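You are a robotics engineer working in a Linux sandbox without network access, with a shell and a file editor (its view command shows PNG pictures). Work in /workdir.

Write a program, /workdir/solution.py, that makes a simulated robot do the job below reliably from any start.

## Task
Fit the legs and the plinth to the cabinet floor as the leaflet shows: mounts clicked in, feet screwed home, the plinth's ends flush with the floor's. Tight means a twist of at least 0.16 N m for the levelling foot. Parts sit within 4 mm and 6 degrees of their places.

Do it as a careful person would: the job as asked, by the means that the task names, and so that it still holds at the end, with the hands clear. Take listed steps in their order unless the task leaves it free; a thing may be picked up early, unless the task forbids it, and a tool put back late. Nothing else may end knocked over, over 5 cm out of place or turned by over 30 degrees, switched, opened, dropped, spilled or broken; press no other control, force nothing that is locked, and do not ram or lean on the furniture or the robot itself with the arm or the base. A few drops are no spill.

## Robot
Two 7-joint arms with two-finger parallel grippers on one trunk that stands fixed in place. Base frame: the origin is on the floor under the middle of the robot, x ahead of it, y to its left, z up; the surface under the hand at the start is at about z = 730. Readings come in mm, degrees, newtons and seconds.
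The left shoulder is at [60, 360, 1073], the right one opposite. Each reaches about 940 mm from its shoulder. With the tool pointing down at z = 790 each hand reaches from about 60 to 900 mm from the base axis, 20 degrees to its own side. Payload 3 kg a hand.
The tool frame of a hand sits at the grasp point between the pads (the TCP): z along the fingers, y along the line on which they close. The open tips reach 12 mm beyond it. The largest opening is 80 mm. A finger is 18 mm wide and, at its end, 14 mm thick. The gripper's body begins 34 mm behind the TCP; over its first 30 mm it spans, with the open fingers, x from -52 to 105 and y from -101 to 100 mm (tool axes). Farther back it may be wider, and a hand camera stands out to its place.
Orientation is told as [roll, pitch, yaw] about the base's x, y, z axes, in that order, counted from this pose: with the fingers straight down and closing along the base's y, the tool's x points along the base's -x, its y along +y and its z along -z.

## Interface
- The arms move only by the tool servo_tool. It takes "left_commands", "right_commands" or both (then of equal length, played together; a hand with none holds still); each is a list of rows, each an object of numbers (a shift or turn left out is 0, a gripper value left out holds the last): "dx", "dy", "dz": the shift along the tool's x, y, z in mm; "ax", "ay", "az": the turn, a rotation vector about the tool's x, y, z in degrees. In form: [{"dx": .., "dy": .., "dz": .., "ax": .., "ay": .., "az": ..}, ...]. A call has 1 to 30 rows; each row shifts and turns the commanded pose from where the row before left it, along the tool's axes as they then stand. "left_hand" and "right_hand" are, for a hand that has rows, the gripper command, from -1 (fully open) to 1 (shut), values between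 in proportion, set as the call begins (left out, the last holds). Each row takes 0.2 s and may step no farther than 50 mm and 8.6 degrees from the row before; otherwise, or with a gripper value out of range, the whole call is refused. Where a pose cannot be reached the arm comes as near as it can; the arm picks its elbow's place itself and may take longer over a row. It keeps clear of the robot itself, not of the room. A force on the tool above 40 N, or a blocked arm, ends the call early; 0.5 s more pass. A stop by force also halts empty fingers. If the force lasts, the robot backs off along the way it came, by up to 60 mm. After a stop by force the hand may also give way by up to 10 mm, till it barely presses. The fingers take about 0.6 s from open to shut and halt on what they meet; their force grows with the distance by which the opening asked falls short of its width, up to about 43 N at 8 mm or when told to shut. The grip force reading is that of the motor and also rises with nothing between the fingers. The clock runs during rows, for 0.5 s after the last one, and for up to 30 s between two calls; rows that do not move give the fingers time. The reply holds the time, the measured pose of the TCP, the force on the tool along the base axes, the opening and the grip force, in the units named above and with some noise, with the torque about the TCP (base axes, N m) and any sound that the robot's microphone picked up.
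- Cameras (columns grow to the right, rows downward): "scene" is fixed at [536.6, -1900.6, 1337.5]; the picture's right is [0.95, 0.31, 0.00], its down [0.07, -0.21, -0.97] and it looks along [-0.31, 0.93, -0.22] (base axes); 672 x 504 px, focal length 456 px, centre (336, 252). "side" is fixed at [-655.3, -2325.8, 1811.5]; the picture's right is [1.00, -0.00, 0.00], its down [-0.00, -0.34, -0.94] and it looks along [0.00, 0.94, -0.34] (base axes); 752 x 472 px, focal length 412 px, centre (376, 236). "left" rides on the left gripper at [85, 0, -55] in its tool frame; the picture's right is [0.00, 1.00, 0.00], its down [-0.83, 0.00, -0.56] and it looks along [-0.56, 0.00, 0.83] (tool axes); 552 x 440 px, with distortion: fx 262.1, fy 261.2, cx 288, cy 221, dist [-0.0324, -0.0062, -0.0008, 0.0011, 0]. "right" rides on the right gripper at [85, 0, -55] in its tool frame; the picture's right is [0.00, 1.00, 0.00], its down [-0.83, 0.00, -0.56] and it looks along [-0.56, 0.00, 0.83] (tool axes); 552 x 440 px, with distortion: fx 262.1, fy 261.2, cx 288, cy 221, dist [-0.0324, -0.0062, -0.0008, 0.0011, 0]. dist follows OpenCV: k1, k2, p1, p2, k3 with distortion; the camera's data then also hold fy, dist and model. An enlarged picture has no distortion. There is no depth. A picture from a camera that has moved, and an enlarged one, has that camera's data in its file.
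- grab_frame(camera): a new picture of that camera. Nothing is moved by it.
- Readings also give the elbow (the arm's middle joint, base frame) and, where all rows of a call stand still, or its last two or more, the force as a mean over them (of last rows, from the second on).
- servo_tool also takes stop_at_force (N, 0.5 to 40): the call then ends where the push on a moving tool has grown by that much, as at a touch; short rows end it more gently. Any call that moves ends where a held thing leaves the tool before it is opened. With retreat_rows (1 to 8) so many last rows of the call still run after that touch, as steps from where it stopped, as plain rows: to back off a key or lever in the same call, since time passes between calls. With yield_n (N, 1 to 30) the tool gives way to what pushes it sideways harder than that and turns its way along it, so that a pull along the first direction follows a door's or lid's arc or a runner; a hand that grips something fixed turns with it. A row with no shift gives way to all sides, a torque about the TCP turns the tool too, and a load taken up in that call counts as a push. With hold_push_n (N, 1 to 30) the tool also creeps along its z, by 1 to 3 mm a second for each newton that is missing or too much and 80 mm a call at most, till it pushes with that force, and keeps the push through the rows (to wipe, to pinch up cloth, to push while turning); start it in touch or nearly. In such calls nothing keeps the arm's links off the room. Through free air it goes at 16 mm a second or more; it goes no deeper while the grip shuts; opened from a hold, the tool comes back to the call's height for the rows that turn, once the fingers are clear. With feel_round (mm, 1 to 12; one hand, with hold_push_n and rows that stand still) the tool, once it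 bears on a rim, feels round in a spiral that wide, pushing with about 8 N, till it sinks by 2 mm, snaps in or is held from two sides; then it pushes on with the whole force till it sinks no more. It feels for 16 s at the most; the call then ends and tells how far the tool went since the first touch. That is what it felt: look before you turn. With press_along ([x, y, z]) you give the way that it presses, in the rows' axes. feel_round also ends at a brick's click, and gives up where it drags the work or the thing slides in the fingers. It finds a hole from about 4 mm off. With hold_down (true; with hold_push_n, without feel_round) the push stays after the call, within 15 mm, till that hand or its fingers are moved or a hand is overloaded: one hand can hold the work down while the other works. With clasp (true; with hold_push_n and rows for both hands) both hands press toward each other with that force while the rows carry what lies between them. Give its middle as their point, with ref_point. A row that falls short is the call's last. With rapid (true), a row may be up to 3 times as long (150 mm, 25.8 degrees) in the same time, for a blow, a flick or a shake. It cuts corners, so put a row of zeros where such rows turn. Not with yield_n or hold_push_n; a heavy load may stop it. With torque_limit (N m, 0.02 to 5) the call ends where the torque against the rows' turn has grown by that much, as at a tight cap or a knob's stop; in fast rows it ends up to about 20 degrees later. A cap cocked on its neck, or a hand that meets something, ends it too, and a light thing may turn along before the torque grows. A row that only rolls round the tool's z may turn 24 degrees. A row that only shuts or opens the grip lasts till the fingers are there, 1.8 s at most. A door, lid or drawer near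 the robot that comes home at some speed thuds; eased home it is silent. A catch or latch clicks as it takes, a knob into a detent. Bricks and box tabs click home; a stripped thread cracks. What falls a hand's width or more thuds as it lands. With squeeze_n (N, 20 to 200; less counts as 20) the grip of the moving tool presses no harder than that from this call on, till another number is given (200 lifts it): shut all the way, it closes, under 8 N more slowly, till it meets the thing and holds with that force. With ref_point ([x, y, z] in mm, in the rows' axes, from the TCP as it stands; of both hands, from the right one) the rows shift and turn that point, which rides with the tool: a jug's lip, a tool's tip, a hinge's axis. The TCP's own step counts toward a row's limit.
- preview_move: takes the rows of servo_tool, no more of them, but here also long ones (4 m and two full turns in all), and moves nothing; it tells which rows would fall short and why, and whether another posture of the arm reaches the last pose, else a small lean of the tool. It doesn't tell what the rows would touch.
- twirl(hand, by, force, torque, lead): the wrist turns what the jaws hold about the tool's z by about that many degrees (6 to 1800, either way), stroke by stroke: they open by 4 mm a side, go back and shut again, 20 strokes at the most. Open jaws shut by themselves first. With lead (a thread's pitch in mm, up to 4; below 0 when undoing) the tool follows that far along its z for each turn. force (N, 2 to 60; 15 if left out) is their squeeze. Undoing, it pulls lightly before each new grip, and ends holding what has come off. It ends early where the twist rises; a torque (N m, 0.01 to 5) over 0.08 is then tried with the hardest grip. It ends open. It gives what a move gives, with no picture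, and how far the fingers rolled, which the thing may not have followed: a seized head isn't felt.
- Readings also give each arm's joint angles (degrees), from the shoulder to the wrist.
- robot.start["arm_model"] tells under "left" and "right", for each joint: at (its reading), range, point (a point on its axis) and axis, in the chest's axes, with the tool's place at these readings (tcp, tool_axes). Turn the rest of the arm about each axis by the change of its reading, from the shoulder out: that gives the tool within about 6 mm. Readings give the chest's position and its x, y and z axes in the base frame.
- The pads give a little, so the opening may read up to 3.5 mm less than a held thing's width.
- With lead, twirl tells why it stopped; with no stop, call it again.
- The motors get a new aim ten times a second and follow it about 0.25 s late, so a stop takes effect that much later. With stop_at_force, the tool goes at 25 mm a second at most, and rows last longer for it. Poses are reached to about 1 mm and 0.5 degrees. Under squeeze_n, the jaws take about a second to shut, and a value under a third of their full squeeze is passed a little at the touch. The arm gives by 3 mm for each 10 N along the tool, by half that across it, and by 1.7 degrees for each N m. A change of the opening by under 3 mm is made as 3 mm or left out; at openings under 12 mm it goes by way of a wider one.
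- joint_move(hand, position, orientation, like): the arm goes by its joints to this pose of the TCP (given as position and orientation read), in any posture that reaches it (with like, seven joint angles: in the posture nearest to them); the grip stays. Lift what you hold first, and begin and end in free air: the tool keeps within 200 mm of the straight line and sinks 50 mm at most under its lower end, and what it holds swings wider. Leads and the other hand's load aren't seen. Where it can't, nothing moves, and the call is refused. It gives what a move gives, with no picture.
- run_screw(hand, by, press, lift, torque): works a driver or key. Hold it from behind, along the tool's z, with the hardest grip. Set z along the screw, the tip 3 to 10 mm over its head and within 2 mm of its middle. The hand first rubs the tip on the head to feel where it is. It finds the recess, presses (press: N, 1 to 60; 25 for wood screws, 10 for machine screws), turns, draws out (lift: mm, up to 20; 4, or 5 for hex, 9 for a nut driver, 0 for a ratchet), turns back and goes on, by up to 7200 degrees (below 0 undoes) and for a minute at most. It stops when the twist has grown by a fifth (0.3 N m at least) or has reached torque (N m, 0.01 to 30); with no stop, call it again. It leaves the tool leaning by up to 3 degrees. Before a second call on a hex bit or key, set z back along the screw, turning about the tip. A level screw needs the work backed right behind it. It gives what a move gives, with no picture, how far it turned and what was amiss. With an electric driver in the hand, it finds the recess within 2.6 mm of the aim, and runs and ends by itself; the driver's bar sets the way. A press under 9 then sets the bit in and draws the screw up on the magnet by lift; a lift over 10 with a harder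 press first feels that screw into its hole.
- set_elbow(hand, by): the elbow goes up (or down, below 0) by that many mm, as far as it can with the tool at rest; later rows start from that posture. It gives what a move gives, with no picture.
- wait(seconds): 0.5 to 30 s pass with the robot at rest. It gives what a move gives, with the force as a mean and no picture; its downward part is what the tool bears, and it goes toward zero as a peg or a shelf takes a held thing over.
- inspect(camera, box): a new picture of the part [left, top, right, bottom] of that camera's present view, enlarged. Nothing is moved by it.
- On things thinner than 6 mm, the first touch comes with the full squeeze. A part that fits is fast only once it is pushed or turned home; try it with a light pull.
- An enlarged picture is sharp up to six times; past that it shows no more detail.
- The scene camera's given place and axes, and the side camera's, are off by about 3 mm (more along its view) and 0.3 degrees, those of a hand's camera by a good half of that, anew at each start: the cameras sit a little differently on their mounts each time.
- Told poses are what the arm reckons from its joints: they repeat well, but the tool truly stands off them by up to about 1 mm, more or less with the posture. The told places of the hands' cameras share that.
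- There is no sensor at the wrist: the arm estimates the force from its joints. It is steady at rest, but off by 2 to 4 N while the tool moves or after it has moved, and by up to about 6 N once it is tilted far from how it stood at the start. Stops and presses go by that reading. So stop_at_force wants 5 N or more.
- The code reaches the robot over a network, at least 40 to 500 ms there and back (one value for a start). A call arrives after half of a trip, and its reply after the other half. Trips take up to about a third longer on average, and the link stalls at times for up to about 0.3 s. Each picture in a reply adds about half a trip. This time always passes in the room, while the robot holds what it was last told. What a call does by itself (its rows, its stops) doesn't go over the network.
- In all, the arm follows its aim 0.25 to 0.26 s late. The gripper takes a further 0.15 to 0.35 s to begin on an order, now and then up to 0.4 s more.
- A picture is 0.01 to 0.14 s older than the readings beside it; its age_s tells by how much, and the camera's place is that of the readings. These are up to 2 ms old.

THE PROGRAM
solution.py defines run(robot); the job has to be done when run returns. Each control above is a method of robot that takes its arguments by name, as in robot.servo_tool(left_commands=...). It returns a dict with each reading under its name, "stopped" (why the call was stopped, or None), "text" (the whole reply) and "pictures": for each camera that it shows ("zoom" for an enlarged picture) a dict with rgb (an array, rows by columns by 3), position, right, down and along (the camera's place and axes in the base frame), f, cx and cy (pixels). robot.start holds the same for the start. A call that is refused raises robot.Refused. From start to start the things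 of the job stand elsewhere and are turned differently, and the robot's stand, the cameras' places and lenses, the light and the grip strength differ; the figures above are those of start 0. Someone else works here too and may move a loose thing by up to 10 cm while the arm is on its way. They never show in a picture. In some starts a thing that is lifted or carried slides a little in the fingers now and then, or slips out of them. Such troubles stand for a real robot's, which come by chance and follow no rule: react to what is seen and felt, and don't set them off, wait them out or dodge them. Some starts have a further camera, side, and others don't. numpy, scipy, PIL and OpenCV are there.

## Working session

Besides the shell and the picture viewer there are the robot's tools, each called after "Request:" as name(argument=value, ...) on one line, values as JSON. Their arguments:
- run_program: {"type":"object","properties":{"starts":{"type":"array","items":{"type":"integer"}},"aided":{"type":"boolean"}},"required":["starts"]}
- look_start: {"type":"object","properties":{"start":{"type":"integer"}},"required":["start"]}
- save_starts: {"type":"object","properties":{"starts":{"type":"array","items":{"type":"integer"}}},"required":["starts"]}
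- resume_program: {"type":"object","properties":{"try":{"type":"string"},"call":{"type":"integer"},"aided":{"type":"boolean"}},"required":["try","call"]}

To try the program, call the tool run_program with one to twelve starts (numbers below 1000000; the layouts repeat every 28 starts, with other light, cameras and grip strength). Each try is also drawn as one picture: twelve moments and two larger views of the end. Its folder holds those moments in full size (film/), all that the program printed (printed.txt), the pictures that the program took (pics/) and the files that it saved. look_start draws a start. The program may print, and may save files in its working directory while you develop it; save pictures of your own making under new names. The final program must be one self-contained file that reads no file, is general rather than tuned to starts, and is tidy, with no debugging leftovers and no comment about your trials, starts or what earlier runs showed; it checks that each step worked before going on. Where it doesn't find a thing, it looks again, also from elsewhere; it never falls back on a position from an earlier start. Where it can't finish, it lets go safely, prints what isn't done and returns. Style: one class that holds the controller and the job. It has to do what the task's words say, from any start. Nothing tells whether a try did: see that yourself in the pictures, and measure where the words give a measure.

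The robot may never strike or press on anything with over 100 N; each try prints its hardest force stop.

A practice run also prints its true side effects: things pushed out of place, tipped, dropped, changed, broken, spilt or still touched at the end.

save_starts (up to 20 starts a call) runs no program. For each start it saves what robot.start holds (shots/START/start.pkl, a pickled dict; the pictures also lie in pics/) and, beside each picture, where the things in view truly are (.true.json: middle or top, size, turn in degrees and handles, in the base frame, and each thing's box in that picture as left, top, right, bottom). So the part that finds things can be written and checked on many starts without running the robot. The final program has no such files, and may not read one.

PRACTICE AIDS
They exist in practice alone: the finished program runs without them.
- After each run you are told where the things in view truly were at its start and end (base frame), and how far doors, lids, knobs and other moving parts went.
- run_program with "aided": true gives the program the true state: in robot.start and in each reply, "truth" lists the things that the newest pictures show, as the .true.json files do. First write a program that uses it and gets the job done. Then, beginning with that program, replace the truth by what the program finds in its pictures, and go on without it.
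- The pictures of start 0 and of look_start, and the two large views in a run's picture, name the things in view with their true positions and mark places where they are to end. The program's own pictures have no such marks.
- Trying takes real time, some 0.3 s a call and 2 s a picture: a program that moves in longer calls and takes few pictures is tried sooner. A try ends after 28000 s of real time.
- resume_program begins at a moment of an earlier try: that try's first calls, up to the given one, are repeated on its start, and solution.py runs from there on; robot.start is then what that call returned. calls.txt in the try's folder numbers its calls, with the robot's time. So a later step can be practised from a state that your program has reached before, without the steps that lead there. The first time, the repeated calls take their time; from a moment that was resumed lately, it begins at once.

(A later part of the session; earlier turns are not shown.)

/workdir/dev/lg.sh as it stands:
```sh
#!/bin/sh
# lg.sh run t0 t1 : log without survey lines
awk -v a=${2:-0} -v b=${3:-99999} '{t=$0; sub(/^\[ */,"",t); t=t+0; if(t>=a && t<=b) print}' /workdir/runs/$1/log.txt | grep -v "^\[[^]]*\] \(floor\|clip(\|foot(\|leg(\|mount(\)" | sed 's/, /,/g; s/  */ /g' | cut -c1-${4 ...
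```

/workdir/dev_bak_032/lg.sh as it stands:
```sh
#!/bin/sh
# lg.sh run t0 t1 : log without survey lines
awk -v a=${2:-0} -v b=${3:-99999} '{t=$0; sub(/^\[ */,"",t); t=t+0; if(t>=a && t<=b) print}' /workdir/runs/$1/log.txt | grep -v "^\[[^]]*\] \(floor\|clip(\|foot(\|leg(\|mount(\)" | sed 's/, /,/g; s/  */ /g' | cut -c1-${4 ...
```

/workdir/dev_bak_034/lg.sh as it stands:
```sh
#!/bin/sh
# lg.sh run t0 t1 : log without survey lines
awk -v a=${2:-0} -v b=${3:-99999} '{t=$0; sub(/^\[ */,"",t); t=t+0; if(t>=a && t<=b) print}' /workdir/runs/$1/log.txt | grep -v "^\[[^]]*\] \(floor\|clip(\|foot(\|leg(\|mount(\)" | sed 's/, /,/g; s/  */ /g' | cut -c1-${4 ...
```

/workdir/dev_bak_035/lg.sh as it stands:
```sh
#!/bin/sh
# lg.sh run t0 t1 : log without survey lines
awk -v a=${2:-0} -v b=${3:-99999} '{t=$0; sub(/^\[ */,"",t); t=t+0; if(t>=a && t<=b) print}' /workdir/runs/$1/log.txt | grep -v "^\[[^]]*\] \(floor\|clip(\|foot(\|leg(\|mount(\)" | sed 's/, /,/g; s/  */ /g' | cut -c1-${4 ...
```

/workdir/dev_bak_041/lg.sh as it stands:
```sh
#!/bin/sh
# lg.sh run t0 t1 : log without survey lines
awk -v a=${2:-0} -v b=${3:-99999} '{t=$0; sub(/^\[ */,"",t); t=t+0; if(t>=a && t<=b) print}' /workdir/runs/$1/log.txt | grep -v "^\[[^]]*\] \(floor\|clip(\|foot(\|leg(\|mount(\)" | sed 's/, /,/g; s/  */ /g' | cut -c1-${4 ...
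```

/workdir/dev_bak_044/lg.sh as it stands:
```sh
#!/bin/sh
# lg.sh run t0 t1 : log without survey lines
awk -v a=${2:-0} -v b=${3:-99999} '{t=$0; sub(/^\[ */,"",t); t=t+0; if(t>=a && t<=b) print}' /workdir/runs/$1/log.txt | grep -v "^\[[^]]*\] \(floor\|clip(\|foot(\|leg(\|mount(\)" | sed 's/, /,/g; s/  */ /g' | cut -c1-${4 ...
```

Request:
run_program(starts=[29,37,43,47,49,50,53,55,41,46,52,54], aided=true)

```text
start 29: the program ran to its end; ended at 1478 s after 618 calls; force stops 0; side effects: none; picture: runs/045_start29/film.png
truly, at the start (base frame, mm): cabinet leg middle [775.0, -479.0, 769.0], turned 139.0 degrees; cabinet leg middle [438.0, -285.0, 769.0], turned 27.0 degrees; cabinet leg middle [542.0, -320.0, 769.0], turned 35.0 degrees; cabinet leg middle [921.0, -235.0, 769.0], turned -113.0 degrees; plinth clip middle [499.0, 206.0, 747.0], turned 68.0 degrees; plinth clip middle [486.0, 112.0, 747.0], turned 95.0 degrees; plinth board middle [817.0, -113.0, 778.0], turned -89.0 degrees; leg mount middle [739.0, 228.0, 754.0], turned -91.0 degrees; levelling foot middle [596.0, -505.0, 744.0], turned -37.0 degrees; leg mount middle [684.0, 98.0, 748.0], turned 110.0 degrees; levelling foot middle [517.0, -111.0, 744.0], turned 35.0 degrees; leg mount middle [662.0, 358.0, 747.0], turned -150.0 degrees; levelling foot middle [496.0, -212.0, 744.0], turned 91.0 degrees; leg mount middle [821.0, 138.0, 754.0], turned -91.0 degrees; levelling foot middle [485.0, -428.0, 744.0], turned -102.0 degrees; leg board middle [711.0, -375.0, 740.0], turned -90.0 degrees
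truly, at the end (base frame, mm): cabinet leg middle [741.0, -212.0, 798.0], turned -178.0 degrees; cabinet leg middle [646.0, 12.0, 798.0], turned 88.0 degrees; cabinet leg middle [646.0, -213.0, 798.0], turned 90.0 degrees; cabinet leg middle [742.0, 12.0, 798.0], turned -179.0 degrees; plinth clip middle [633.0, -212.0, 776.0], turned -90.0 degrees; plinth clip middle [633.0, 12.0, 776.0], turned -90.0 degrees; plinth board middle [609.0, -100.0, 804.0], turned -90.0 degrees; leg mount middle [647.0, 12.0, 763.0], turned -90.0 degrees; levelling foot middle [741.0, -212.0, 838.0], turned -38.0 degrees; leg mount middle [742.0, 12.0, 763.0], turned -90.0 degrees; levelling foot middle [646.0, 12.0, 838.0], turned 35.0 degrees; leg mount middle [741.0, -212.0, 763.0], turned 90.0 degrees; levelling foot middle [646.0, -213.0, 838.0], turned 98.0 degrees; leg mount middle [646.0, -212.0, 763.0], turned -90.0 degrees; levelling foot middle [742.0, 12.0, 838.0], turned -60.0 degrees; electric cross screwdriver middle [691.0, 564.0, 889.0], turned 0.0 degrees
truly, parts that move: way bar (green end pushed in: it drives in; red: o slides from -5 (shut) to 5 (open) mm: 5 at the start, 5 to 5 on the way, 5 at the end
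[1478] Done.

start 37: the program ran to its end; ended at 1196 s after 548 calls; force stops 0; side effects: none; picture: runs/045_start37/film.png
truly, at the start (base frame, mm): cabinet leg middle [387.0, -123.0, 769.0], turned -6.0 degrees; cabinet leg middle [686.0, -449.0, 769.0], turned 85.0 degrees; cabinet leg middle [515.0, -435.0, 769.0], turned -114.0 degrees; cabinet leg middle [665.0, -233.0, 769.0], turned -51.0 degrees; plinth clip middle [442.0, 100.0, 747.0], turned 47.0 degrees; plinth clip middle [416.0, 3.0, 747.0], turned 156.0 degrees; plinth board middle [736.0, -21.0, 778.0], turned -84.0 degrees; leg mount middle [350.0, 146.0, 747.0], turned -80.0 degrees; levelling foot middle [335.0, -218.0, 744.0], turned -93.0 degrees; leg mount middle [727.0, 367.0, 747.0], turned 92.0 degrees; levelling foot middle [511.0, -284.0, 751.0], turned 31.0 degrees; leg mount middle [465.0, 282.0, 747.0], turned 11.0 degrees; levelling foot middle [386.0, -446.0, 744.0], turned 46.0 degrees; leg mount middle [528.0, 386.0, 747.0], turned -59.0 degrees; levelling foot middle [810.0, -410.0, 744.0], turned 160.0 degrees; leg board middle [611.0, -325.0, 740.0], turned -90.0 degrees
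truly, at the end (base frame, mm): cabinet leg middle [546.0, 62.0, 798.0], turned -1.0 degrees; cabinet leg middle [642.0, 62.0, 798.0], turned -178.0 degrees; cabinet leg middle [642.0, -163.0, 798.0], turned -90.0 degrees; cabinet leg middle [547.0, -162.0, 798.0], turned -89.0 degrees; plinth clip middle [533.0, -162.0, 776.0], turned -90.0 degrees; plinth clip middle [533.0, 62.0, 776.0], turned -90.0 degrees; plinth board middle [509.0, -49.0, 804.0], turned -90.0 degrees; leg mount middle [546.0, 62.0, 763.0], turned -90.0 degrees; levelling foot middle [547.0, -162.0, 838.0], turned -44.0 degrees; leg mount middle [642.0, -162.0, 763.0], turned 90.0 degrees; levelling foot middle [642.0, 62.0, 838.0], turned 34.0 degrees; leg mount middle [641.0, 62.0, 763.0], turned 91.0 degrees; levelling foot middle [546.0, 62.0, 838.0], turned 92.0 degrees; leg mount middle [546.0, -162.0, 763.0], turned -90.0 degrees; levelling foot middle [642.0, -163.0, 838.0], turned 174.0 degrees; electric cross screwdriver middle [591.0, 614.0, 889.0], turned 0.0 degrees
[1196] Done.

start 43: the program ran to its end; ended at 1447 s after 683 calls; force stops 0; side effects: none; picture: runs/045_start43/film.png
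truly, at the start (base frame, mm): cabinet leg middle [848.0, -23.0, 769.0], turned 100.0 degrees; cabinet leg middle [861.0, -323.0, 769.0], turned 137.0 degrees; cabinet leg middle [838.0, -251.0, 769.0], turned -143.0 degrees; cabinet leg middle [775.0, -134.0, 769.0], turned 83.0 degrees; plinth clip middle [496.0, 449.0, 747.0], turned 32.0 degrees; plinth clip middle [439.0, 134.0, 747.0], turned 76.0 degrees; plinth board middle [767.0, 58.0, 778.0], turned -101.0 degrees; leg mount middle [402.0, 285.0, 747.0], turned 83.0 degrees; levelling foot middle [410.0, -137.0, 744.0], turned -63.0 degrees; leg mount middle [570.0, 248.0, 749.0], turned 99.0 degrees; levelling foot middle [571.0, -352.0, 744.0], turned 52.0 degrees; leg mount middle [716.0, 475.0, 747.0], turned -3.0 degrees; levelling foot middle [581.0, -185.0, 751.0], turned -90.0 degrees; leg mount middle [622.0, 477.0, 747.0], turned -127.0 degrees; levelling foot middle [388.0, -41.0, 744.0], turned -1.0 degrees; cabinet floor middle [586.0, 50.0, 747.0], turned -90.0 degrees
truly, at the end (base frame, mm): cabinet leg middle [642.0, 161.0, 798.0], turned 91.0 degrees; cabinet leg middle [546.0, -62.0, 798.0], turned -92.0 degrees; cabinet leg middle [547.0, 162.0, 798.0], turned 1.0 degrees; cabinet leg middle [641.0, -62.0, 798.0], turned 92.0 degrees; plinth clip middle [533.0, 162.0, 776.0], turned -90.0 degrees; plinth clip middle [533.0, -62.0, 776.0], turned -90.0 degrees; plinth board middle [509.0, 50.0, 804.0], turned -90.0 degrees; leg mount middle [641.0, -62.0, 763.0], turned 91.0 degrees; levelling foot middle [642.0, 161.0, 838.0], turned -59.0 degrees; levelling foot middle [546.0, -62.0, 838.0], turned 39.0 degrees; leg mount middle [546.0, -62.0, 763.0], turned -90.0 degrees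; levelling foot middle [641.0, -62.0, 838.0], turned -88.0 degrees; leg mount middle [642.0, 162.0, 763.0], turned -90.0 degrees; levelling foot middle [547.0, 162.0, 838.0], turned 19.0 degrees; electric cross screwdriver middle [591.0, 714.0, 889.0], turned 0.0 degrees
[1446] Done.

start 47: the program ran to its end; ended at 970 s after 517 calls; force stops 0; side effects: none; picture: runs/045_start47/film.png
truly, at the start (base frame, mm): cabinet leg middle [762.0, -457.0, 769.0], turned -37.0 degrees; cabinet leg middle [834.0, -228.0, 769.0], turned 154.0 degrees; cabinet leg middle [682.0, -467.0, 769.0], turned 89.0 degrees; cabinet leg middle [929.0, -307.0, 769.0], turned 162.0 degrees; plinth clip middle [594.0, 296.0, 747.0], turned -177.0 degrees; plinth clip middle [485.0, 113.0, 747.0], turned 90.0 degrees; plinth board middle [838.0, -35.0, 778.0], turned -81.0 degrees; leg mount middle [599.0, 186.0, 747.0], turned 16.0 degrees; levelling foot middle [464.0, -235.0, 744.0], turned 168.0 degrees; leg mount middle [439.0, 4.0, 747.0], turned 1.0 degrees; levelling foot middle [526.0, -452.0, 744.0], turned 65.0 degrees; leg mount middle [575.0, 420.0, 747.0], turned -43.0 degrees; levelling foot middle [821.0, -387.0, 744.0], turned -15.0 degrees; leg mount middle [773.0, 187.0, 754.0], turned -83.0 degrees; levelling foot middle [463.0, -111.0, 744.0], turned -105.0 degrees; leg board middle [661.0, -325.0, 740.0], turned -90.0 degrees
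truly, at the end (base frame, mm): cabinet leg middle [690.0, -163.0, 798.0], turned 0.0 degrees; cabinet leg middle [834.0, -228.0, 769.0], turned 154.0 degrees; cabinet leg middle [682.0, -467.0, 769.0], turned 89.0 degrees; cabinet leg middle [433.0, -3.0, 769.0], turned -150.0 degrees; plinth clip middle [582.0, 62.0, 776.0], turned -90.0 degrees; plinth clip middle [582.0, -162.0, 776.0], turned -90.0 degrees; plinth board middle [838.0, -35.0, 778.0], turned -81.0 degrees; leg mount middle [596.0, -162.0, 763.0], turned -90.0 degrees; levelling foot middle [464.0, -235.0, 744.0], turned 168.0 degrees; leg mount middle [691.0, -162.0, 763.0], turned -90.0 degrees; levelling foot middle [526.0, -452.0, 744.0], turned 65.0 degrees; leg mount middle [691.0, 62.0, 763.0], turned -90.0 degrees; levelling foot middle [821.0, -387.0, 744.0], turned -15.0 degrees; leg mount middle [596.0, 62.0, 763.0], turned -90.0 degrees; levelling foot middle [463.0, -111.0, 744.0], turned -105.0 degrees; electric cross screwdriver middle [641.0, 614.0, 889.0], turned 0.0 degrees
truly, parts that move: way bar (green end pushed in: it drives in; red: o slides from -5 (shut) to 5 (open) mm: 5 at the start, 5 to 5 on the way, 5 at the end
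[969] Not done: leg, leg, leg, leg, foot, foot, foot, foot, plinth

start 49: the program ran to its end; ended at 1561 s after 744 calls; force stops 0; side effects: none; picture: runs/045_start49/film.png
truly, at the start (base frame, mm): cabinet leg middle [831.0, -275.0, 769.0], turned -26.0 degrees; cabinet leg middle [811.0, -213.0, 769.0], turned -92.0 degrees; cabinet leg middle [822.0, -126.0, 769.0], turned 31.0 degrees; cabinet leg middle [782.0, -360.0, 769.0], turned 137.0 degrees; plinth clip middle [519.0, 303.0, 747.0], turned 163.0 degrees; plinth clip middle [411.0, 312.0, 747.0], turned 153.0 degrees; plinth board middle [723.0, -7.0, 778.0], turned -92.0 degrees; leg mount middle [396.0, 30.0, 747.0], turned 172.0 degrees; levelling foot middle [378.0, -301.0, 744.0], turned -24.0 degrees; leg mount middle [353.0, 207.0, 747.0], turned -72.0 degrees; levelling foot middle [563.0, -373.0, 746.0], turned 9.0 degrees; leg mount middle [657.0, 439.0, 747.0], turned 117.0 degrees; levelling foot middle [616.0, -456.0, 744.0], turned -146.0 degrees; leg mount middle [858.0, 5.0, 747.0], turned -173.0 degrees; levelling foot middle [350.0, -153.0, 744.0], turned -59.0 degrees; cabinet floor middle [586.0, 0.0, 747.0], turned -90.0 degrees
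truly, at the end (base frame, mm): cabinet leg middle [546.0, -113.0, 798.0], turned -2.0 degrees; cabinet leg middle [642.0, 111.0, 798.0], turned -90.0 degrees; cabinet leg middle [547.0, 111.0, 798.0], turned 91.0 degrees; cabinet leg middle [642.0, -113.0, 798.0], turned -180.0 degrees; plinth clip middle [533.0, -112.0, 776.0], turned -90.0 degrees; plinth clip middle [533.0, 111.0, 776.0], turned -90.0 degrees; plinth board middle [509.0, 0.0, 804.0], turned -90.0 degrees; leg mount middle [641.0, -113.0, 763.0], turned 90.0 degrees; levelling foot middle [546.0, -113.0, 838.0], turned 7.0 degrees; leg mount middle [546.0, -113.0, 763.0], turned -90.0 degrees; levelling foot middle [547.0, 111.0, 838.0], turned -179.0 degrees; leg mount middle [547.0, 111.0, 763.0], turned -90.0 degrees; levelling foot middle [642.0, -113.0, 838.0], turned -99.0 degrees; leg mount middle [642.0, 111.0, 763.0], turned -90.0 degrees; levelling foot middle [642.0, 111.0, 838.0], turned -59.0 degrees; electric cross screwdriver middle [591.0, 664.0, 889.0], turned 0.0 degrees
[1560] Done.

start 50: the program ran to its end; ended at 1670 s after 710 calls; force stops 0; side effects: none; picture: runs/045_start50/film.png
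truly, at the start (base frame, mm): cabinet leg middle [602.0, -469.0, 769.0], turned -154.0 degrees; cabinet leg middle [690.0, -439.0, 769.0], turned 149.0 degrees; cabinet leg middle [859.0, 27.0, 769.0], turned 126.0 degrees; cabinet leg middle [773.0, -417.0, 769.0], turned 5.0 degrees; plinth clip middle [386.0, 53.0, 747.0], turned -4.0 degrees; plinth clip middle [487.0, -90.0, 747.0], turned -78.0 degrees; plinth board middle [772.0, -65.0, 778.0], turned -92.0 degrees; leg mount middle [515.0, 272.0, 747.0], turned -1.0 degrees; levelling foot middle [468.0, -314.0, 744.0], turned 94.0 degrees; leg mount middle [627.0, 382.0, 747.0], turned -48.0 degrees; levelling foot middle [509.0, -421.0, 746.0], turned 56.0 degrees; leg mount middle [734.0, 428.0, 747.0], turned -27.0 degrees; levelling foot middle [872.0, -135.0, 744.0], turned -130.0 degrees; leg mount middle [586.0, 181.0, 747.0], turned -128.0 degrees; levelling foot middle [839.0, -284.0, 744.0], turned 88.0 degrees; leg board middle [661.0, -325.0, 740.0], turned -90.0 degrees
truly, at the end (base frame, mm): cabinet leg middle [597.0, -162.0, 798.0], turned -90.0 degrees; cabinet leg middle [691.0, 62.0, 798.0], turned -89.0 degrees; cabinet leg middle [597.0, 62.0, 798.0], turned 91.0 degrees; cabinet leg middle [692.0, -162.0, 798.0], turned 1.0 degrees; plinth clip middle [583.0, -162.0, 776.0], turned -90.0 degrees; plinth clip middle [583.0, 62.0, 776.0], turned -90.0 degrees; plinth board middle [559.0, -50.0, 804.0], turned -90.0 degrees; leg mount middle [691.0, -162.0, 763.0], turned -90.0 degrees; levelling foot middle [597.0, -162.0, 838.0], turned 105.0 degrees; leg mount middle [596.0, -162.0, 763.0], turned -90.0 degrees; levelling foot middle [692.0, -162.0, 838.0], turned 126.0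 degrees; leg mount middle [597.0, 62.0, 763.0], turned 90.0 degrees; levelling foot middle [691.0, 62.0, 838.0], turned 46.0 degrees; leg mount middle [692.0, 62.0, 763.0], turned 90.0 degrees; levelling foot middle [597.0, 62.0, 838.0], turned 133.0 degrees; electric cross screwdriver middle [641.0, 614.0, 889.0], turned 0.0 degrees
truly, parts that move: way bar (green end pushed in: it drives in; red: o slides from -5 (shut) to 5 (open) mm: 5 at the start, 5 to 5 on the way, 5 at the end
[1670] Done.

start 53: the program ran to its end; ended at 1583 s after 712 calls; force stops 0; side effects: none; picture: runs/045_start53/film.png
truly, at the start (base frame, mm): cabinet leg middle [905.0, -324.0, 769.0], turned -49.0 degrees; cabinet leg middle [336.0, -301.0, 769.0], turned 24.0 degrees; cabinet leg middle [603.0, -571.0, 769.0], turned 165.0 degrees; cabinet leg middle [374.0, -166.0, 769.0], turned 176.0 degrees; plinth clip middle [594.0, 274.0, 747.0], turned 46.0 degrees; plinth clip middle [373.0, 118.0, 747.0], turned 108.0 degrees; plinth board middle [741.0, -159.0, 778.0], turned -87.0 degrees; leg mount middle [483.0, 63.0, 747.0], turned 176.0 degrees; levelling foot middle [612.0, -510.0, 746.0], turned 32.0 degrees; leg mount middle [721.0, 277.0, 747.0], turned 136.0 degrees; levelling foot middle [842.0, -397.0, 744.0], turned -112.0 degrees; leg mount middle [845.0, -125.0, 747.0], turned -166.0 degrees; levelling foot middle [399.0, -91.0, 744.0], turned 30.0 degrees; leg mount middle [704.0, 58.0, 754.0], turned 97.0 degrees; levelling foot middle [488.0, -591.0, 744.0], turned 31.0 degrees; cabinet floor middle [586.0, -150.0, 747.0], turned -90.0 degrees
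truly, at the end (base frame, mm): cabinet leg middle [546.0, -262.0, 798.0], turned -2.0 degrees; cabinet leg middle [546.0, -38.0, 798.0], turned 89.0 degrees; cabinet leg middle [641.0, -262.0, 798.0], turned -89.0 degrees; cabinet leg middle [642.0, -38.0, 798.0], turned -90.0 degrees; plinth clip middle [533.0, -262.0, 776.0], turned -90.0 degrees; plinth clip middle [533.0, -38.0, 776.0], turned -89.0 degrees; plinth board middle [509.0, -149.0, 804.0], turned -90.0 degrees; leg mount middle [642.0, -262.0, 762.0], turned 91.0 degrees; levelling foot middle [546.0, -262.0, 838.0], turned 119.0 degrees; leg mount middle [641.0, -38.0, 763.0], turned 90.0 degrees; levelling foot middle [546.0, -38.0, 838.0], turned -69.0 degrees; leg mount middle [546.0, -262.0, 763.0], turned 90.0 degrees; levelling foot middle [642.0, -38.0, 838.0], turned 26.0 degrees; leg mount middle [546.0, -38.0, 763.0], turned 91.0 degrees; levelling foot middle [641.0, -262.0, 838.0], turned 80.0 degrees; electric cross screwdriver middle [591.0, 514.0, 889.0], turned 0.0 degrees
truly, parts that move: way bar (green end pushed in: it drives in; red: o slides from -5 (shut) to 5 (open) mm: 5 at the start, 5 to 5 on the way, 5 at the end
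[1583] Done.

start 55: the program ran to its end; ended at 1525 s after 789 calls; force stops 0; side effects: none; picture: runs/045_start55/film.png
truly, at the start (base frame, mm): cabinet leg middle [855.0, 62.0, 769.0], turned 151.0 degrees; cabinet leg middle [938.0, -322.0, 769.0], turned 178.0 degrees; cabinet leg middle [889.0, -75.0, 769.0], turned -125.0 degrees; cabinet leg middle [854.0, -251.0, 769.0], turned -23.0 degrees; plinth clip middle [512.0, 156.0, 747.0], turned -170.0 degrees; plinth clip middle [468.0, 277.0, 747.0], turned 87.0 degrees; plinth board middle [786.0, -45.0, 778.0], turned -92.0 degrees; leg mount middle [441.0, 112.0, 747.0], turned -171.0 degrees; levelling foot middle [427.0, -368.0, 744.0], turned 25.0 degrees; leg mount middle [630.0, 386.0, 747.0], turned 72.0 degrees; levelling foot middle [575.0, -479.0, 744.0], turned 66.0 degrees; leg mount middle [767.0, 399.0, 747.0], turned -47.0 degrees; levelling foot middle [693.0, -461.0, 744.0], turned -10.0 degrees; leg mount middle [740.0, 164.0, 754.0], turned -93.0 degrees; levelling foot middle [448.0, -213.0, 744.0], turned 13.0 degrees; mount board middle [701.0, 210.0, 739.0], turned -93.0 degrees
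truly, at the end (base frame, mm): cabinet leg middle [597.0, 61.0, 798.0], turned 88.0 degrees; cabinet leg middle [692.0, 62.0, 798.0], turned -178.0 degrees; cabinet leg middle [691.0, -162.0, 798.0], turned 1.0 degrees; cabinet leg middle [596.0, -162.0, 798.0], turned 88.0 degrees; plinth clip middle [583.0, 62.0, 776.0], turned -90.0 degrees; plinth clip middle [584.0, -162.0, 776.0], turned -90.0 degrees; plinth board middle [560.0, -48.0, 804.0], turned -90.0 degrees; leg mount middle [692.0, -162.0, 763.0], turned 90.0 degrees; levelling foot middle [597.0, 61.0, 838.0], turned 69.0 degrees; leg mount middle [692.0, 62.0, 763.0], turned 91.0 degrees; levelling foot middle [692.0, 62.0, 838.0], turned 105.0 degrees; leg mount middle [596.0, 62.0, 763.0], turned -90.0 degrees; levelling foot middle [691.0, -162.0, 838.0], turned 42.0 degrees; leg mount middle [596.0, -162.0, 763.0], turned -90.0 degrees; levelling foot middle [596.0, -162.0, 838.0], turned 23.0 degrees; electric cross screwdriver middle [641.0, 614.0, 889.0], turned 0.0 degrees
[1525] Done.

start 41: the program ran to its end; ended at 1172 s after 538 calls; force stops 0; side effects: none; picture: runs/045_start41/film.png
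truly, at the start (base frame, mm): cabinet leg middle [567.0, -457.0, 769.0], turned 130.0 degrees; cabinet leg middle [861.0, -318.0, 769.0], turned -79.0 degrees; cabinet leg middle [844.0, -171.0, 769.0], turned 115.0 degrees; cabinet leg middle [363.0, -192.0, 769.0], turned 93.0 degrees; plinth clip middle [431.0, 173.0, 747.0], turned -125.0 degrees; plinth clip middle [413.0, -63.0, 747.0], turned -2.0 degrees; plinth board middle [726.0, -83.0, 778.0], turned -85.0 degrees; leg mount middle [418.0, 38.0, 747.0], turned 123.0 degrees; levelling foot middle [390.0, -328.0, 744.0], turned 18.0 degrees; leg mount middle [396.0, 282.0, 747.0], turned 86.0 degrees; levelling foot middle [423.0, -165.0, 744.0], turned -107.0 degrees; leg mount middle [434.0, 387.0, 747.0], turned 65.0 degrees; levelling foot middle [817.0, -245.0, 744.0], turned 104.0 degrees; leg mount middle [713.0, 183.0, 754.0], turned -96.0 degrees; levelling foot middle [721.0, -473.0, 744.0], turned 42.0 degrees; mount board middle [675.0, 231.0, 739.0], turned -96.0 degrees
truly, at the end (base frame, mm): cabinet leg middle [642.0, -162.0, 798.0], turned 180.0 degrees; cabinet leg middle [642.0, 62.0, 798.0], turned 0.0 degrees; cabinet leg middle [547.0, -162.0, 798.0], turned 179.0 degrees; cabinet leg middle [546.0, 62.0, 798.0], turned 91.0 degrees; plinth clip middle [533.0, 62.0, 776.0], turned -90.0 degrees; plinth clip middle [533.0, -162.0, 776.0], turned -90.0 degrees; plinth board middle [509.0, -49.0, 804.0], turned -90.0 degrees; leg mount middle [546.0, -162.0, 763.0], turned 90.0 degrees; levelling foot middle [546.0, 62.0, 838.0], turned 54.0 degrees; leg mount middle [546.0, 62.0, 763.0], turned 90.0 degrees; levelling foot middle [642.0, 62.0, 838.0], turned -105.0 degrees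; leg mount middle [642.0, -162.0, 763.0], turned -90.0 degrees; levelling foot middle [547.0, -162.0, 838.0], turned 99.0 degrees; leg mount middle [641.0, 62.0, 763.0], turned -90.0 degrees; levelling foot middle [642.0, -162.0, 838.0], turned 89.0 degrees; electric cross screwdriver middle [591.0, 614.0, 889.0], turned 0.0 degrees
truly, parts that move: way bar (green end pushed in: it drives in; red: o slides from -5 (shut) to 5 (open) mm: 5 at the start, 5 to 5 on the way, 5 at the end
[1172] Done.

start 46: the program ran to its end; ended at 1208 s after 564 calls; force stops 0; side effects: none; picture: runs/045_start46/film.png
truly, at the start (base frame, mm): cabinet leg middle [726.0, -369.0, 769.0], turned -90.0 degrees; cabinet leg middle [804.0, -118.0, 769.0], turned 90.0 degrees; cabinet leg middle [852.0, 108.0, 769.0], turned 18.0 degrees; cabinet leg middle [855.0, -94.0, 769.0], turned 84.0 degrees; plinth clip middle [451.0, 164.0, 747.0], turned -45.0 degrees; plinth clip middle [481.0, 355.0, 747.0], turned 16.0 degrees; plinth board middle [782.0, 66.0, 778.0], turned -96.0 degrees; leg mount middle [561.0, 375.0, 747.0], turned -96.0 degrees; levelling foot middle [384.0, -93.0, 744.0], turned 180.0 degrees; leg mount middle [678.0, 287.0, 754.0], turned -94.0 degrees; levelling foot middle [862.0, -200.0, 744.0], turned 175.0 degrees; leg mount middle [451.0, 260.0, 747.0], turned -24.0 degrees; levelling foot middle [449.0, -10.0, 744.0], turned -134.0 degrees; leg mount middle [713.0, 481.0, 747.0], turned 76.0 degrees; levelling foot middle [565.0, -367.0, 744.0], turned 33.0 degrees; leg board middle [661.0, -225.0, 740.0], turned -90.0 degrees
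truly, at the end (base frame, mm): cabinet leg middle [691.0, -62.0, 798.0], turned 1.0 degrees; cabinet leg middle [596.0, -62.0, 798.0], turned -179.0 degrees; cabinet leg middle [692.0, 162.0, 798.0], turned 1.0 degrees; cabinet leg middle [597.0, 162.0, 798.0], turned 178.0 degrees; plinth clip middle [583.0, 162.0, 776.0], turned -90.0 degrees; plinth clip middle [583.0, -62.0, 776.0], turned -90.0 degrees; plinth board middle [559.0, 50.0, 804.0], turned -90.0 degrees; leg mount middle [692.0, 162.0, 763.0], turned -90.0 degrees; levelling foot middle [596.0, -62.0, 838.0], turned -176.0 degrees; levelling foot middle [597.0, 162.0, 838.0], turned -103.0 degrees; leg mount middle [596.0, -62.0, 763.0], turned -90.0 degrees; levelling foot middle [692.0, 162.0, 838.0], turned -132.0 degrees; leg mount middle [691.0, -62.0, 763.0], turned 90.0 degrees; levelling foot middle [691.0, -62.0, 838.0], turned 75.0 degrees; electric cross screwdriver middle [641.0, 714.0, 889.0], turned 0.0 degrees
truly, parts that move: way bar (green end pushed in: it drives in; red: o slides from -5 (shut) to 5 (open) mm: 5 at the start, 5 to 5 on the way, 5 at the end
[1208] Done.

start 52: the program ran to its end; ended at 1475 s after 689 calls; force stops 0; side effects: none; picture: runs/045_start52/film.png
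truly, at the start (base frame, mm): cabinet leg middle [806.0, -304.0, 769.0], turned 19.0 degrees; cabinet leg middle [841.0, -182.0, 769.0], turned -129.0 degrees; cabinet leg middle [871.0, 14.0, 769.0], turned -108.0 degrees; cabinet leg middle [713.0, -367.0, 769.0], turned 111.0 degrees; plinth clip middle [406.0, 476.0, 747.0], turned -24.0 degrees; plinth clip middle [528.0, 297.0, 747.0], turned 10.0 degrees; plinth board middle [736.0, 33.0, 778.0], turned -98.0 degrees; leg mount middle [867.0, 96.0, 747.0], turned -79.0 degrees; levelling foot middle [587.0, -407.0, 744.0], turned 168.0 degrees; leg mount middle [404.0, 255.0, 747.0], turned 117.0 degrees; levelling foot middle [443.0, 52.0, 744.0], turned 133.0 degrees; leg mount middle [644.0, 503.0, 747.0], turned -123.0 degrees; levelling foot middle [408.0, -105.0, 744.0], turned 10.0 degrees; leg mount middle [713.0, 268.0, 754.0], turned -96.0 degrees; levelling foot middle [408.0, -182.0, 744.0], turned -162.0 degrees; cabinet floor middle [586.0, 50.0, 747.0], turned -90.0 degrees
truly, at the end (base frame, mm): cabinet leg middle [642.0, 162.0, 798.0], turned 91.0 degrees; cabinet leg middle [547.0, 162.0, 798.0], turned 2.0 degrees; cabinet leg middle [547.0, -62.0, 798.0], turned -89.0 degrees; cabinet leg middle [641.0, -62.0, 798.0], turned -180.0 degrees; plinth clip middle [533.0, 162.0, 776.0], turned -90.0 degrees; plinth clip middle [533.0, -62.0, 776.0], turned -90.0 degrees; plinth board middle [509.0, 50.0, 804.0], turned -90.0 degrees; levelling foot middle [641.0, -62.0, 838.0], turned -138.0 degrees; leg mount middle [546.0, -62.0, 763.0], turned 90.0 degrees; levelling foot middle [642.0, 162.0, 838.0], turned 144.0 degrees; leg mount middle [642.0, 162.0, 762.0], turned -90.0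 degrees; levelling foot middle [547.0, -62.0, 838.0], turned 16.0 degrees; leg mount middle [642.0, -62.0, 762.0], turned -90.0 degrees; levelling foot middle [547.0, 162.0, 838.0], turned -119.0 degrees
truly, parts that move: way bar (green end pushed in: it drives in; red: o slides from -5 (shut) to 5 (open) mm: 5 at the start, 5 to 5 on the way, 5 at the end; electric cross screwdriver shaft turns from 0 (shut) to 360 (open) degrees: 0 at the start, 0 to 0 on the way, 0 at the end
[1475] Done.

start 54: the program ran to its end; ended at 990 s after 595 calls; force stops 0; side effects: none; picture: runs/045_start54/film.png
truly, at the start (base frame, mm): cabinet leg middle [614.0, -130.0, 769.0], turned -91.0 degrees; cabinet leg middle [543.0, -128.0, 769.0], turned 172.0 degrees; cabinet leg middle [905.0, -85.0, 769.0], turned 98.0 degrees; cabinet leg middle [377.0, -348.0, 769.0], turned -165.0 degrees; plinth clip middle [524.0, 340.0, 747.0], turned -164.0 degrees; plinth clip middle [444.0, 354.0, 747.0], turned -2.0 degrees; plinth board middle [736.0, 48.0, 778.0], turned -92.0 degrees; leg mount middle [467.0, 456.0, 747.0], turned 39.0 degrees; levelling foot middle [419.0, -105.0, 744.0], turned -133.0 degrees; leg mount middle [423.0, 225.0, 747.0], turned -74.0 degrees; levelling foot middle [478.0, -356.0, 744.0], turned 36.0 degrees; leg mount middle [670.0, 503.0, 747.0], turned 162.0 degrees; levelling foot middle [838.0, -4.0, 744.0], turned -12.0 degrees; leg mount middle [715.0, 276.0, 754.0], turned -81.0 degrees; levelling foot middle [804.0, -335.0, 744.0], turned 180.0 degrees; leg board middle [611.0, -225.0, 740.0], turned -90.0 degrees
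truly, at the end (base frame, mm): cabinet leg middle [614.0, -130.0, 769.0], turned -91.0 degrees; cabinet leg middle [543.0, -128.0, 769.0], turned 172.0 degrees; cabinet leg middle [905.0, -85.0, 769.0], turned 98.0 degrees; cabinet leg middle [377.0, -348.0, 769.0], turned -165.0 degrees; plinth clip middle [382.0, 108.0, 747.0], turned -99.0 degrees; plinth clip middle [465.0, 329.0, 747.0], turned 0.0 degrees; plinth board middle [736.0, 48.0, 778.0], turned -92.0 degrees; leg mount middle [641.0, 162.0, 763.0], turned 90.0 degrees; levelling foot middle [419.0, -105.0, 744.0], turned -133.0 degrees; leg mount middle [546.0, 162.0, 763.0], turned -90.0 degrees; levelling foot middle [478.0, -356.0, 744.0], turned 36.0 degrees; leg mount middle [546.0, -62.0, 763.0], turned 90.0 degrees; levelling foot middle [838.0, -4.0, 744.0], turned -12.0 degrees; leg mount middle [641.0, -62.0, 763.0], turned 90.0 degrees; levelling foot middle [804.0, -335.0, 744.0], turned 180.0 degrees; electric cross screwdriver middle [591.0, 714.0, 889.0], turned 0.0 degrees
[990] Not done: clip, clip, leg, leg, leg, leg, foot, foot, foot, foot, plinth
```

```bash
cd /workdir && cp -r dev dev_bak_045; dev/lg.sh 045_start47 500 1000 170 | head -80
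```

```text
[ 506s] f067 examine leg 0.80 d[-0.5,-2.0,1.1] r[-0.2,-0.2,-28.7]
[ 517s] carry leg z 836 883 over 306
[ 520s] f068 held leg 0.84 d[-1.8,-0.4,3.8] r[-0.1,0.2,0.3]
[ 520s] f069 seat seated mount 0.82 d[1.2,0.2,-2.6] r[-0.1,0.2,0.0]
[ 536s] hover 6 miss [-0.02 -0.05 0.04] [ 0.14 -0. 0. ]
[ 544s] enter leg [-1.05,0.04,3.87] (rim 21) [0.5 0.6 1. ]
[ 549s] pressed [-0.95 0.07 3.87] [-2.2 -0.6 8.8] 
[ 555s] f070 fitted leg 0.83 d[-1.3,-0.2,2.7] r[-0.2,0.8,0.6]
[ 568s] pressed [-0.01 -0.31 2.76] [-0.9 -0.9 8.2] 
[ 574s] f071 fitted leg 0.82 d[-1.5,-0.2,2.8] r[-0.2,0.8,0.6]
[ 587s] pressed [-0.12 -0.04 2.87] [-0.5 -0.2 7.9] 
[ 594s] f072 fitted leg 0.83 d[-1.5,-0.4,2.8] r[-0.2,0.8,0.6]
[ 607s] pressed [0.39 0.19 2.76] [-1. 1.3 8. ] 
[ 614s] f073 fitted leg 0.83 d[-1.5,-0.7,3.1] r[-0.2,0.7,0.5]
[ 626s] pressed [-0.11 0.19 2.16] [-0.1 -0.2 7.6] 
[ 632s] f074 fitted leg 0.83 d[-1.7,-0.5,3.0] r[-0.2,0.8,0.6]
[ 646s] pressed [ 0.11 -0.14 2.47] [-0.4 0.2 9.1] 
[ 652s] f075 fitted leg 0.83 d[-1.5,-0.4,3.1] r[-0.2,0.8,0.5]
[ 665s] pressed [ 0.01 -0.34 2.67] [ 0.3 -0.3 8.4] 
[ 671s] f076 fitted leg 0.82 d[-1.4,-0.2,2.9] r[-0.2,0.8,0.6]
[ 684s] pressed [0.21 0.29 2.76] [0.4 0.8 6.9] 
[ 691s] f077 fitted leg 0.83 d[-1.5,-0.2,2.9] r[-0.2,0.8,0.6]
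[ 704s] pressed [-0.22 0.37 2.67] [-2.1 -1.5 8.8] 
[ 710s] f078 fitted leg 0.83 d[-1.7,-0.2,2.9] r[-0.2,0.8,0.7]
[ 723s] pressed [-0.19 0.36 2.77] [ 0. -0.7 8.2] 
[ 730s] f079 fitted leg 0.84 d[-1.7,-0.2,3.1] r[-0.2,0.8,0.6]
[ 742s] pressed [0.01 0.06 2.57] [-0.2 0.1 7.8] 
[ 749s] f080 fitted leg 0.83 d[-1.6,-0.3,2.9] r[-0.2,0.7,0.6]
[ 762s] pressed [ 0.25 -0.29 2.86] [-1.3 -1.9 9.4] 
[ 769s] f081 fitted leg 0.83 d[-1.7,-0.7,2.9] r[-0.2,0.7,0.7]
[ 782s] pressed [-0.08 -0.08 2.96] [-0.6 1.5 8.8] 
[ 788s] f082 fitted leg 0.84 d[-2.0,-0.4,2.9] r[-0.1,0.7,0.7]
[ 801s] pressed [ 0.05 -0.39 3.56] [-0.9 -0.4 7.8] 
[ 807s] f083 fitted leg 0.84 d[-2.0,-0.3,3.0] r[-0.2,0.7,0.7]
[ 820s] pressed [0.25 0.21 3.06] [ 0.5 -0.3 8.1] 
[ 826s] f084 fitted leg 0.84 d[-1.9,-0.5,3.0] r[-0.2,0.7,0.7]
[ 840s] pressed [ 0.15 -0.09 2.76] [-0.1 -1.2 7.8] 
[ 846s] f085 fitted leg 0.84 d[-2.1,-0.6,2.9] r[-0.2,0.7,0.8]
[ 859s] pressed [0.17 0.01 2.76] [ 1.1 -1.5 8.1] 
[ 866s] f086 fitted leg 0.84 d[-2.2,-0.4,3.0] r[-0.2,0.7,0.8]
[ 878s] pressed [0.09 0.59 2.86] [ 0.6 -0.6 7.4] 
[ 885s] f087 fitted leg 0.83 d[-2.2,-0.4,3.1] r[-0.2,0.7,0.7]
[ 898s] pressed [-0.29 0.09 3.06] [ 0.4 -1. 7.3] 
[ 904s] f088 fitted leg 0.81 d[-2.6,-0.4,2.9] r[-0.2,0.6,0.9]
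[ 917s] pressed [0.04 0.08 2.46] [ 0.3 -0.6 7.3] 
[ 924s] f089 fitted leg 0.82 d[-2.3,-0.6,2.7] r[-0.2,0.7,0.8]
[ 936s] pressed [-0.41 0.52 2.66] [ 0.3 -0.6 6.7] 
[ 943s] f090 fitted leg 0.82 d[-2.6,-0.7,2.8] r[-0.2,0.6,0.7]
[ 956s] pressed [ 0.24 -0.32 2.76] [-1.9 0.1 7.7] 
[ 969s] Not done: leg,leg,leg,leg,foot,foot,foot,foot,plinth
```

```bash
cd /workdir && dev/lg.sh 045_start54 250 1000 170 | grep -v "carry" | head -70
```

```text
[ 256s] f019 examine mount 0.88 d[0.6,-0.3,-0.5] r[0.3,0.1,-0.0]
[ 256s] pick mount [383.0,108.0,747.0] lean 0 left yaw -120 tilt 7 z 761.0 cost 1.8 real 328
[ 264s] f020 examine mount 0.88 d[-0.5,-1.9,-3.7] r[0.1,0.2,-0.1]
[ 278s] f021 held mount 0.89 d[0.8,0.4,-3.6] r[-0.1,0.1,0.2]
[ 278s] f022 seat floor 0.99 d[-1.3,-2.1,-2.2] r[-0.0,0.0,0.2]
[ 287s] hover 3 miss [-0.09 0.2 -0.3 ] [-0.08 0.22 -0.22]
[ 292s] enter mount [0.88,-0.17,0.2] (rim 10.6) [-0.8 -0.4 3.1]
[ 297s] servo_tool left [641.9,-62.3,776.8] F[-5.5,3.0,29.3] gap 29.4 snap 
[ 297s] pressed [ 0.3 0.25 -1. ] [-5.5 3. 29.3] snap
[ 304s] f023 fitted mount 0.83 d[0.6,0.2,-0.8] r[0.1,0.6,0.4]
[ 304s] pick clip [526.0,341.0,747.0] lean 0 left yaw -71 tilt 0 z 745.6 cost 1.2 real 370
[ 311s] f024 examine clip 0.91 d[-0.1,-2.0,-2.4] r[0.2,-0.0,-2.5]
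[ 324s] f025 held clip 0.94 d[0.9,-0.1,-2.6] r[0.1,0.3,0.0]
[ 334s] f026 examine clip 0.91 d[0.4,0.1,0.4] r[0.1,-0.0,0.0]
[ 334s] pick clip [446.0,355.0,747.0] lean 0 left yaw -92 tilt 0 z 745.1 cost 0.9 real 395
[ 342s] f027 examine clip 0.88 d[0.1,-1.4,-1.8] r[0.1,-0.1,-0.7]
[ 352s] f028 held clip 0.72 d[0.4,-1.7,-2.5] r[0.4,-0.0,-0.0]
[ 362s] f029 examine clip 0.88 d[-0.0,-0.4,0.5] r[-0.0,-0.1,-0.1]
[ 362s] pick clip [383.0,108.0,747.0] lean 0 left yaw -11 tilt 0 z 745.0 cost 0.7 real 418
[ 370s] f030 examine clip 0.91 d[1.3,-0.2,-2.0] r[0.1,-0.0,-0.0]
[ 381s] f031 held clip 0.90 d[1.1,-0.2,-2.2] r[0.0,0.3,0.0]
[ 391s] f032 examine clip 0.91 d[0.0,0.3,0.6] r[0.0,-0.2,0.4]
[ 391s] pick clip [442.0,356.0,747.0] lean 0 left yaw -92 tilt 0 z 745.0 cost 1.0 real 441
[ 399s] f033 examine clip 0.87 d[0.0,-1.4,-1.9] r[0.1,-0.0,0.0]
[ 410s] f034 held clip 0.74 d[0.6,-2.2,-2.7] r[0.4,-0.0,-0.0]
[ 420s] f035 examine clip 0.87 d[-0.5,0.5,0.4] r[0.0,-0.3,-0.4]
[ 420s] pick clip [383.0,108.0,747.0] lean 0 left yaw -11 tilt 0 z 745.0 cost 0.7 real 463
[ 428s] f036 examine clip 0.91 d[0.8,-0.1,-1.8] r[0.1,-0.0,-0.0]
[ 438s] f037 held clip 0.91 d[0.9,0.6,-3.0] r[0.0,0.2,0.0]
[ 448s] f038 examine clip 0.91 d[0.0,-0.3,1.2] r[0.2,-0.2,0.5]
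[ 448s] pick clip [438.0,358.0,747.0] lean 0 left yaw -92 tilt 0 z 745.0 cost 1.1 real 485
[ 456s] f039 examine clip 0.87 d[-0.2,-1.4,-1.7] r[0.2,-0.1,-0.0]
[ 467s] f040 held clip 0.75 d[0.2,-2.0,-3.0] r[0.4,-0.0,-0.0]
[ 477s] f041 examine clip 0.88 d[0.1,0.5,0.5] r[0.2,-0.1,-0.3]
[ 477s] pick clip [383.0,108.0,747.0] lean 0 left yaw -10 tilt 0 z 745.0 cost 0.7 real 507
[ 484s] f042 examine clip 0.91 d[0.8,-0.1,-1.8] r[0.1,0.0,-0.0]
[ 495s] f043 held clip 0.94 d[0.9,0.1,-2.5] r[0.0,0.1,0.0]
[ 505s] f044 examine clip 0.91 d[0.5,-0.2,0.4] r[-0.1,-0.0,0.7]
[ 505s] pick clip [434.0,360.0,747.0] lean 0 left yaw -92 tilt 0 z 745.0 cost 1.1 real 528
[ 513s] f045 examine clip 0.04 d[-1.2,9.9,-1.0] r[-0.0,-0.0,8.5]
[ 513s] f046 examine-all clip 0.15 d[23.4,-3.3,1.8] r[32.9,-87.1,35.9]
[ 513s] Setback: a clip isn't where it was.
[ 555s] pick clip [525.0,354.0,747.0] lean 0 left yaw -90 tilt 0 z 745.4 cost 1.5 real 574
[ 576s] f047 examine clip 0.92 d[-0.9,-2.6,-2.3] r[0.1,-0.1,-1.3]
[ 588s] f048 held clip 0.75 d[0.6,-1.7,-2.6] r[0.5,-0.0,-0.0]
[ 598s] f049 examine clip 0.93 d[-0.1,0.5,0.6] r[0.0,-0.0,-0.3]
[ 598s] pick clip [498.0,314.0,747.0] lean 0 left yaw -90 tilt 0 z 745.0 cost 0.7 real 603
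[ 600s] f050 examine clip 0.92 d[-0.0,-1.7,-2.1] r[-0.0,-0.0,-0.1]
[ 612s] f051 held clip 0.76 d[0.4,-1.5,-3.1] r[0.3,0.0,0.0]
[ 622s] f052 examine clip 0.92 d[-0.1,0.2,0.6] r[0.2,0.1,-0.1]
[ 622s] pick clip [472.0,316.0,747.0] lean 0 left yaw -90 tilt 0 z 745.0 cost 0.7 real 623
[ 624s] f053 examine clip 0.92 d[-0.3,-1.7,-2.1] r[0.1,-0.1,-0.0]
[ 635s] f054 held clip 0.76 d[0.4,-2.2,-2.4] r[0.2,0.0,0.0]
[ 645s] f055 examine clip 0.92 d[-0.1,0.5,0.6] r[-0.1,0.1,0.2]
[ 645s] pick clip [383.0,108.0,747.0] lean 0 left yaw -10 tilt 0 z 745.0 cost 0.7 real 642
[ 653s] f056 examine clip 0.91 d[1.2,-0.2,-1.9] r[0.1,-0.0,0.0]
[ 664s] f057 held clip 0.93 d[1.1,0.2,-2.0] r[0.0,0.2,0.0]
[ 674s] f058 examine clip 0.91 d[-0.2,-0.3,0.5] r[0.0,-0.2,0.3]
[ 674s] pick clip [473.0,318.0,747.0] lean 0 left yaw -90 tilt 0 z 745.0 cost 0.7 real 664
[ 682s] f059 examine clip 0.91 d[-0.1,-1.9,-2.0] r[0.1,-0.0,-0.0]
[ 692s] f060 held clip 0.75 d[0.2,-1.8,-2.1] r[-0.0,-0.0,-0.0]
[ 703s] f061 examine clip 0.91 d[0.5,0.3,0.1] r[-0.0,0.1,-0.3]
[ 703s] pick clip [383.0,107.0,747.0] lean 0 left yaw -10 tilt 0 z 745.0 cost 0.7 real 686
[ 711s] f062 examine clip 0.91 d[1.1,-0.3,-1.9] r[0.0,0.0,-0.0]
[ 722s] f063 held clip 0.94 d[0.7,-0.4,-2.4] r[0.0,0.2,-0.0]
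[ 732s] f064 examine clip 0.91 d[0.1,0.2,0.3] r[0.1,-0.1,-0.0]
[ 732s] pick clip [471.0,319.0,747.0] lean 0 left yaw -90 tilt 0 z 745.0 cost 0.7 real 708
[ 739s] f065 examine clip 0.91 d[-0.1,-1.7,-1.9] r[0.0,0.0,-0.0]
[ 750s] f066 held clip 0.75 d[0.6,-1.8,-2.5] r[-0.2,-0.0,-0.0]
[ 760s] f067 examine clip 0.92 d[-0.1,0.2,0.5] r[-0.0,0.1,-0.2]
```

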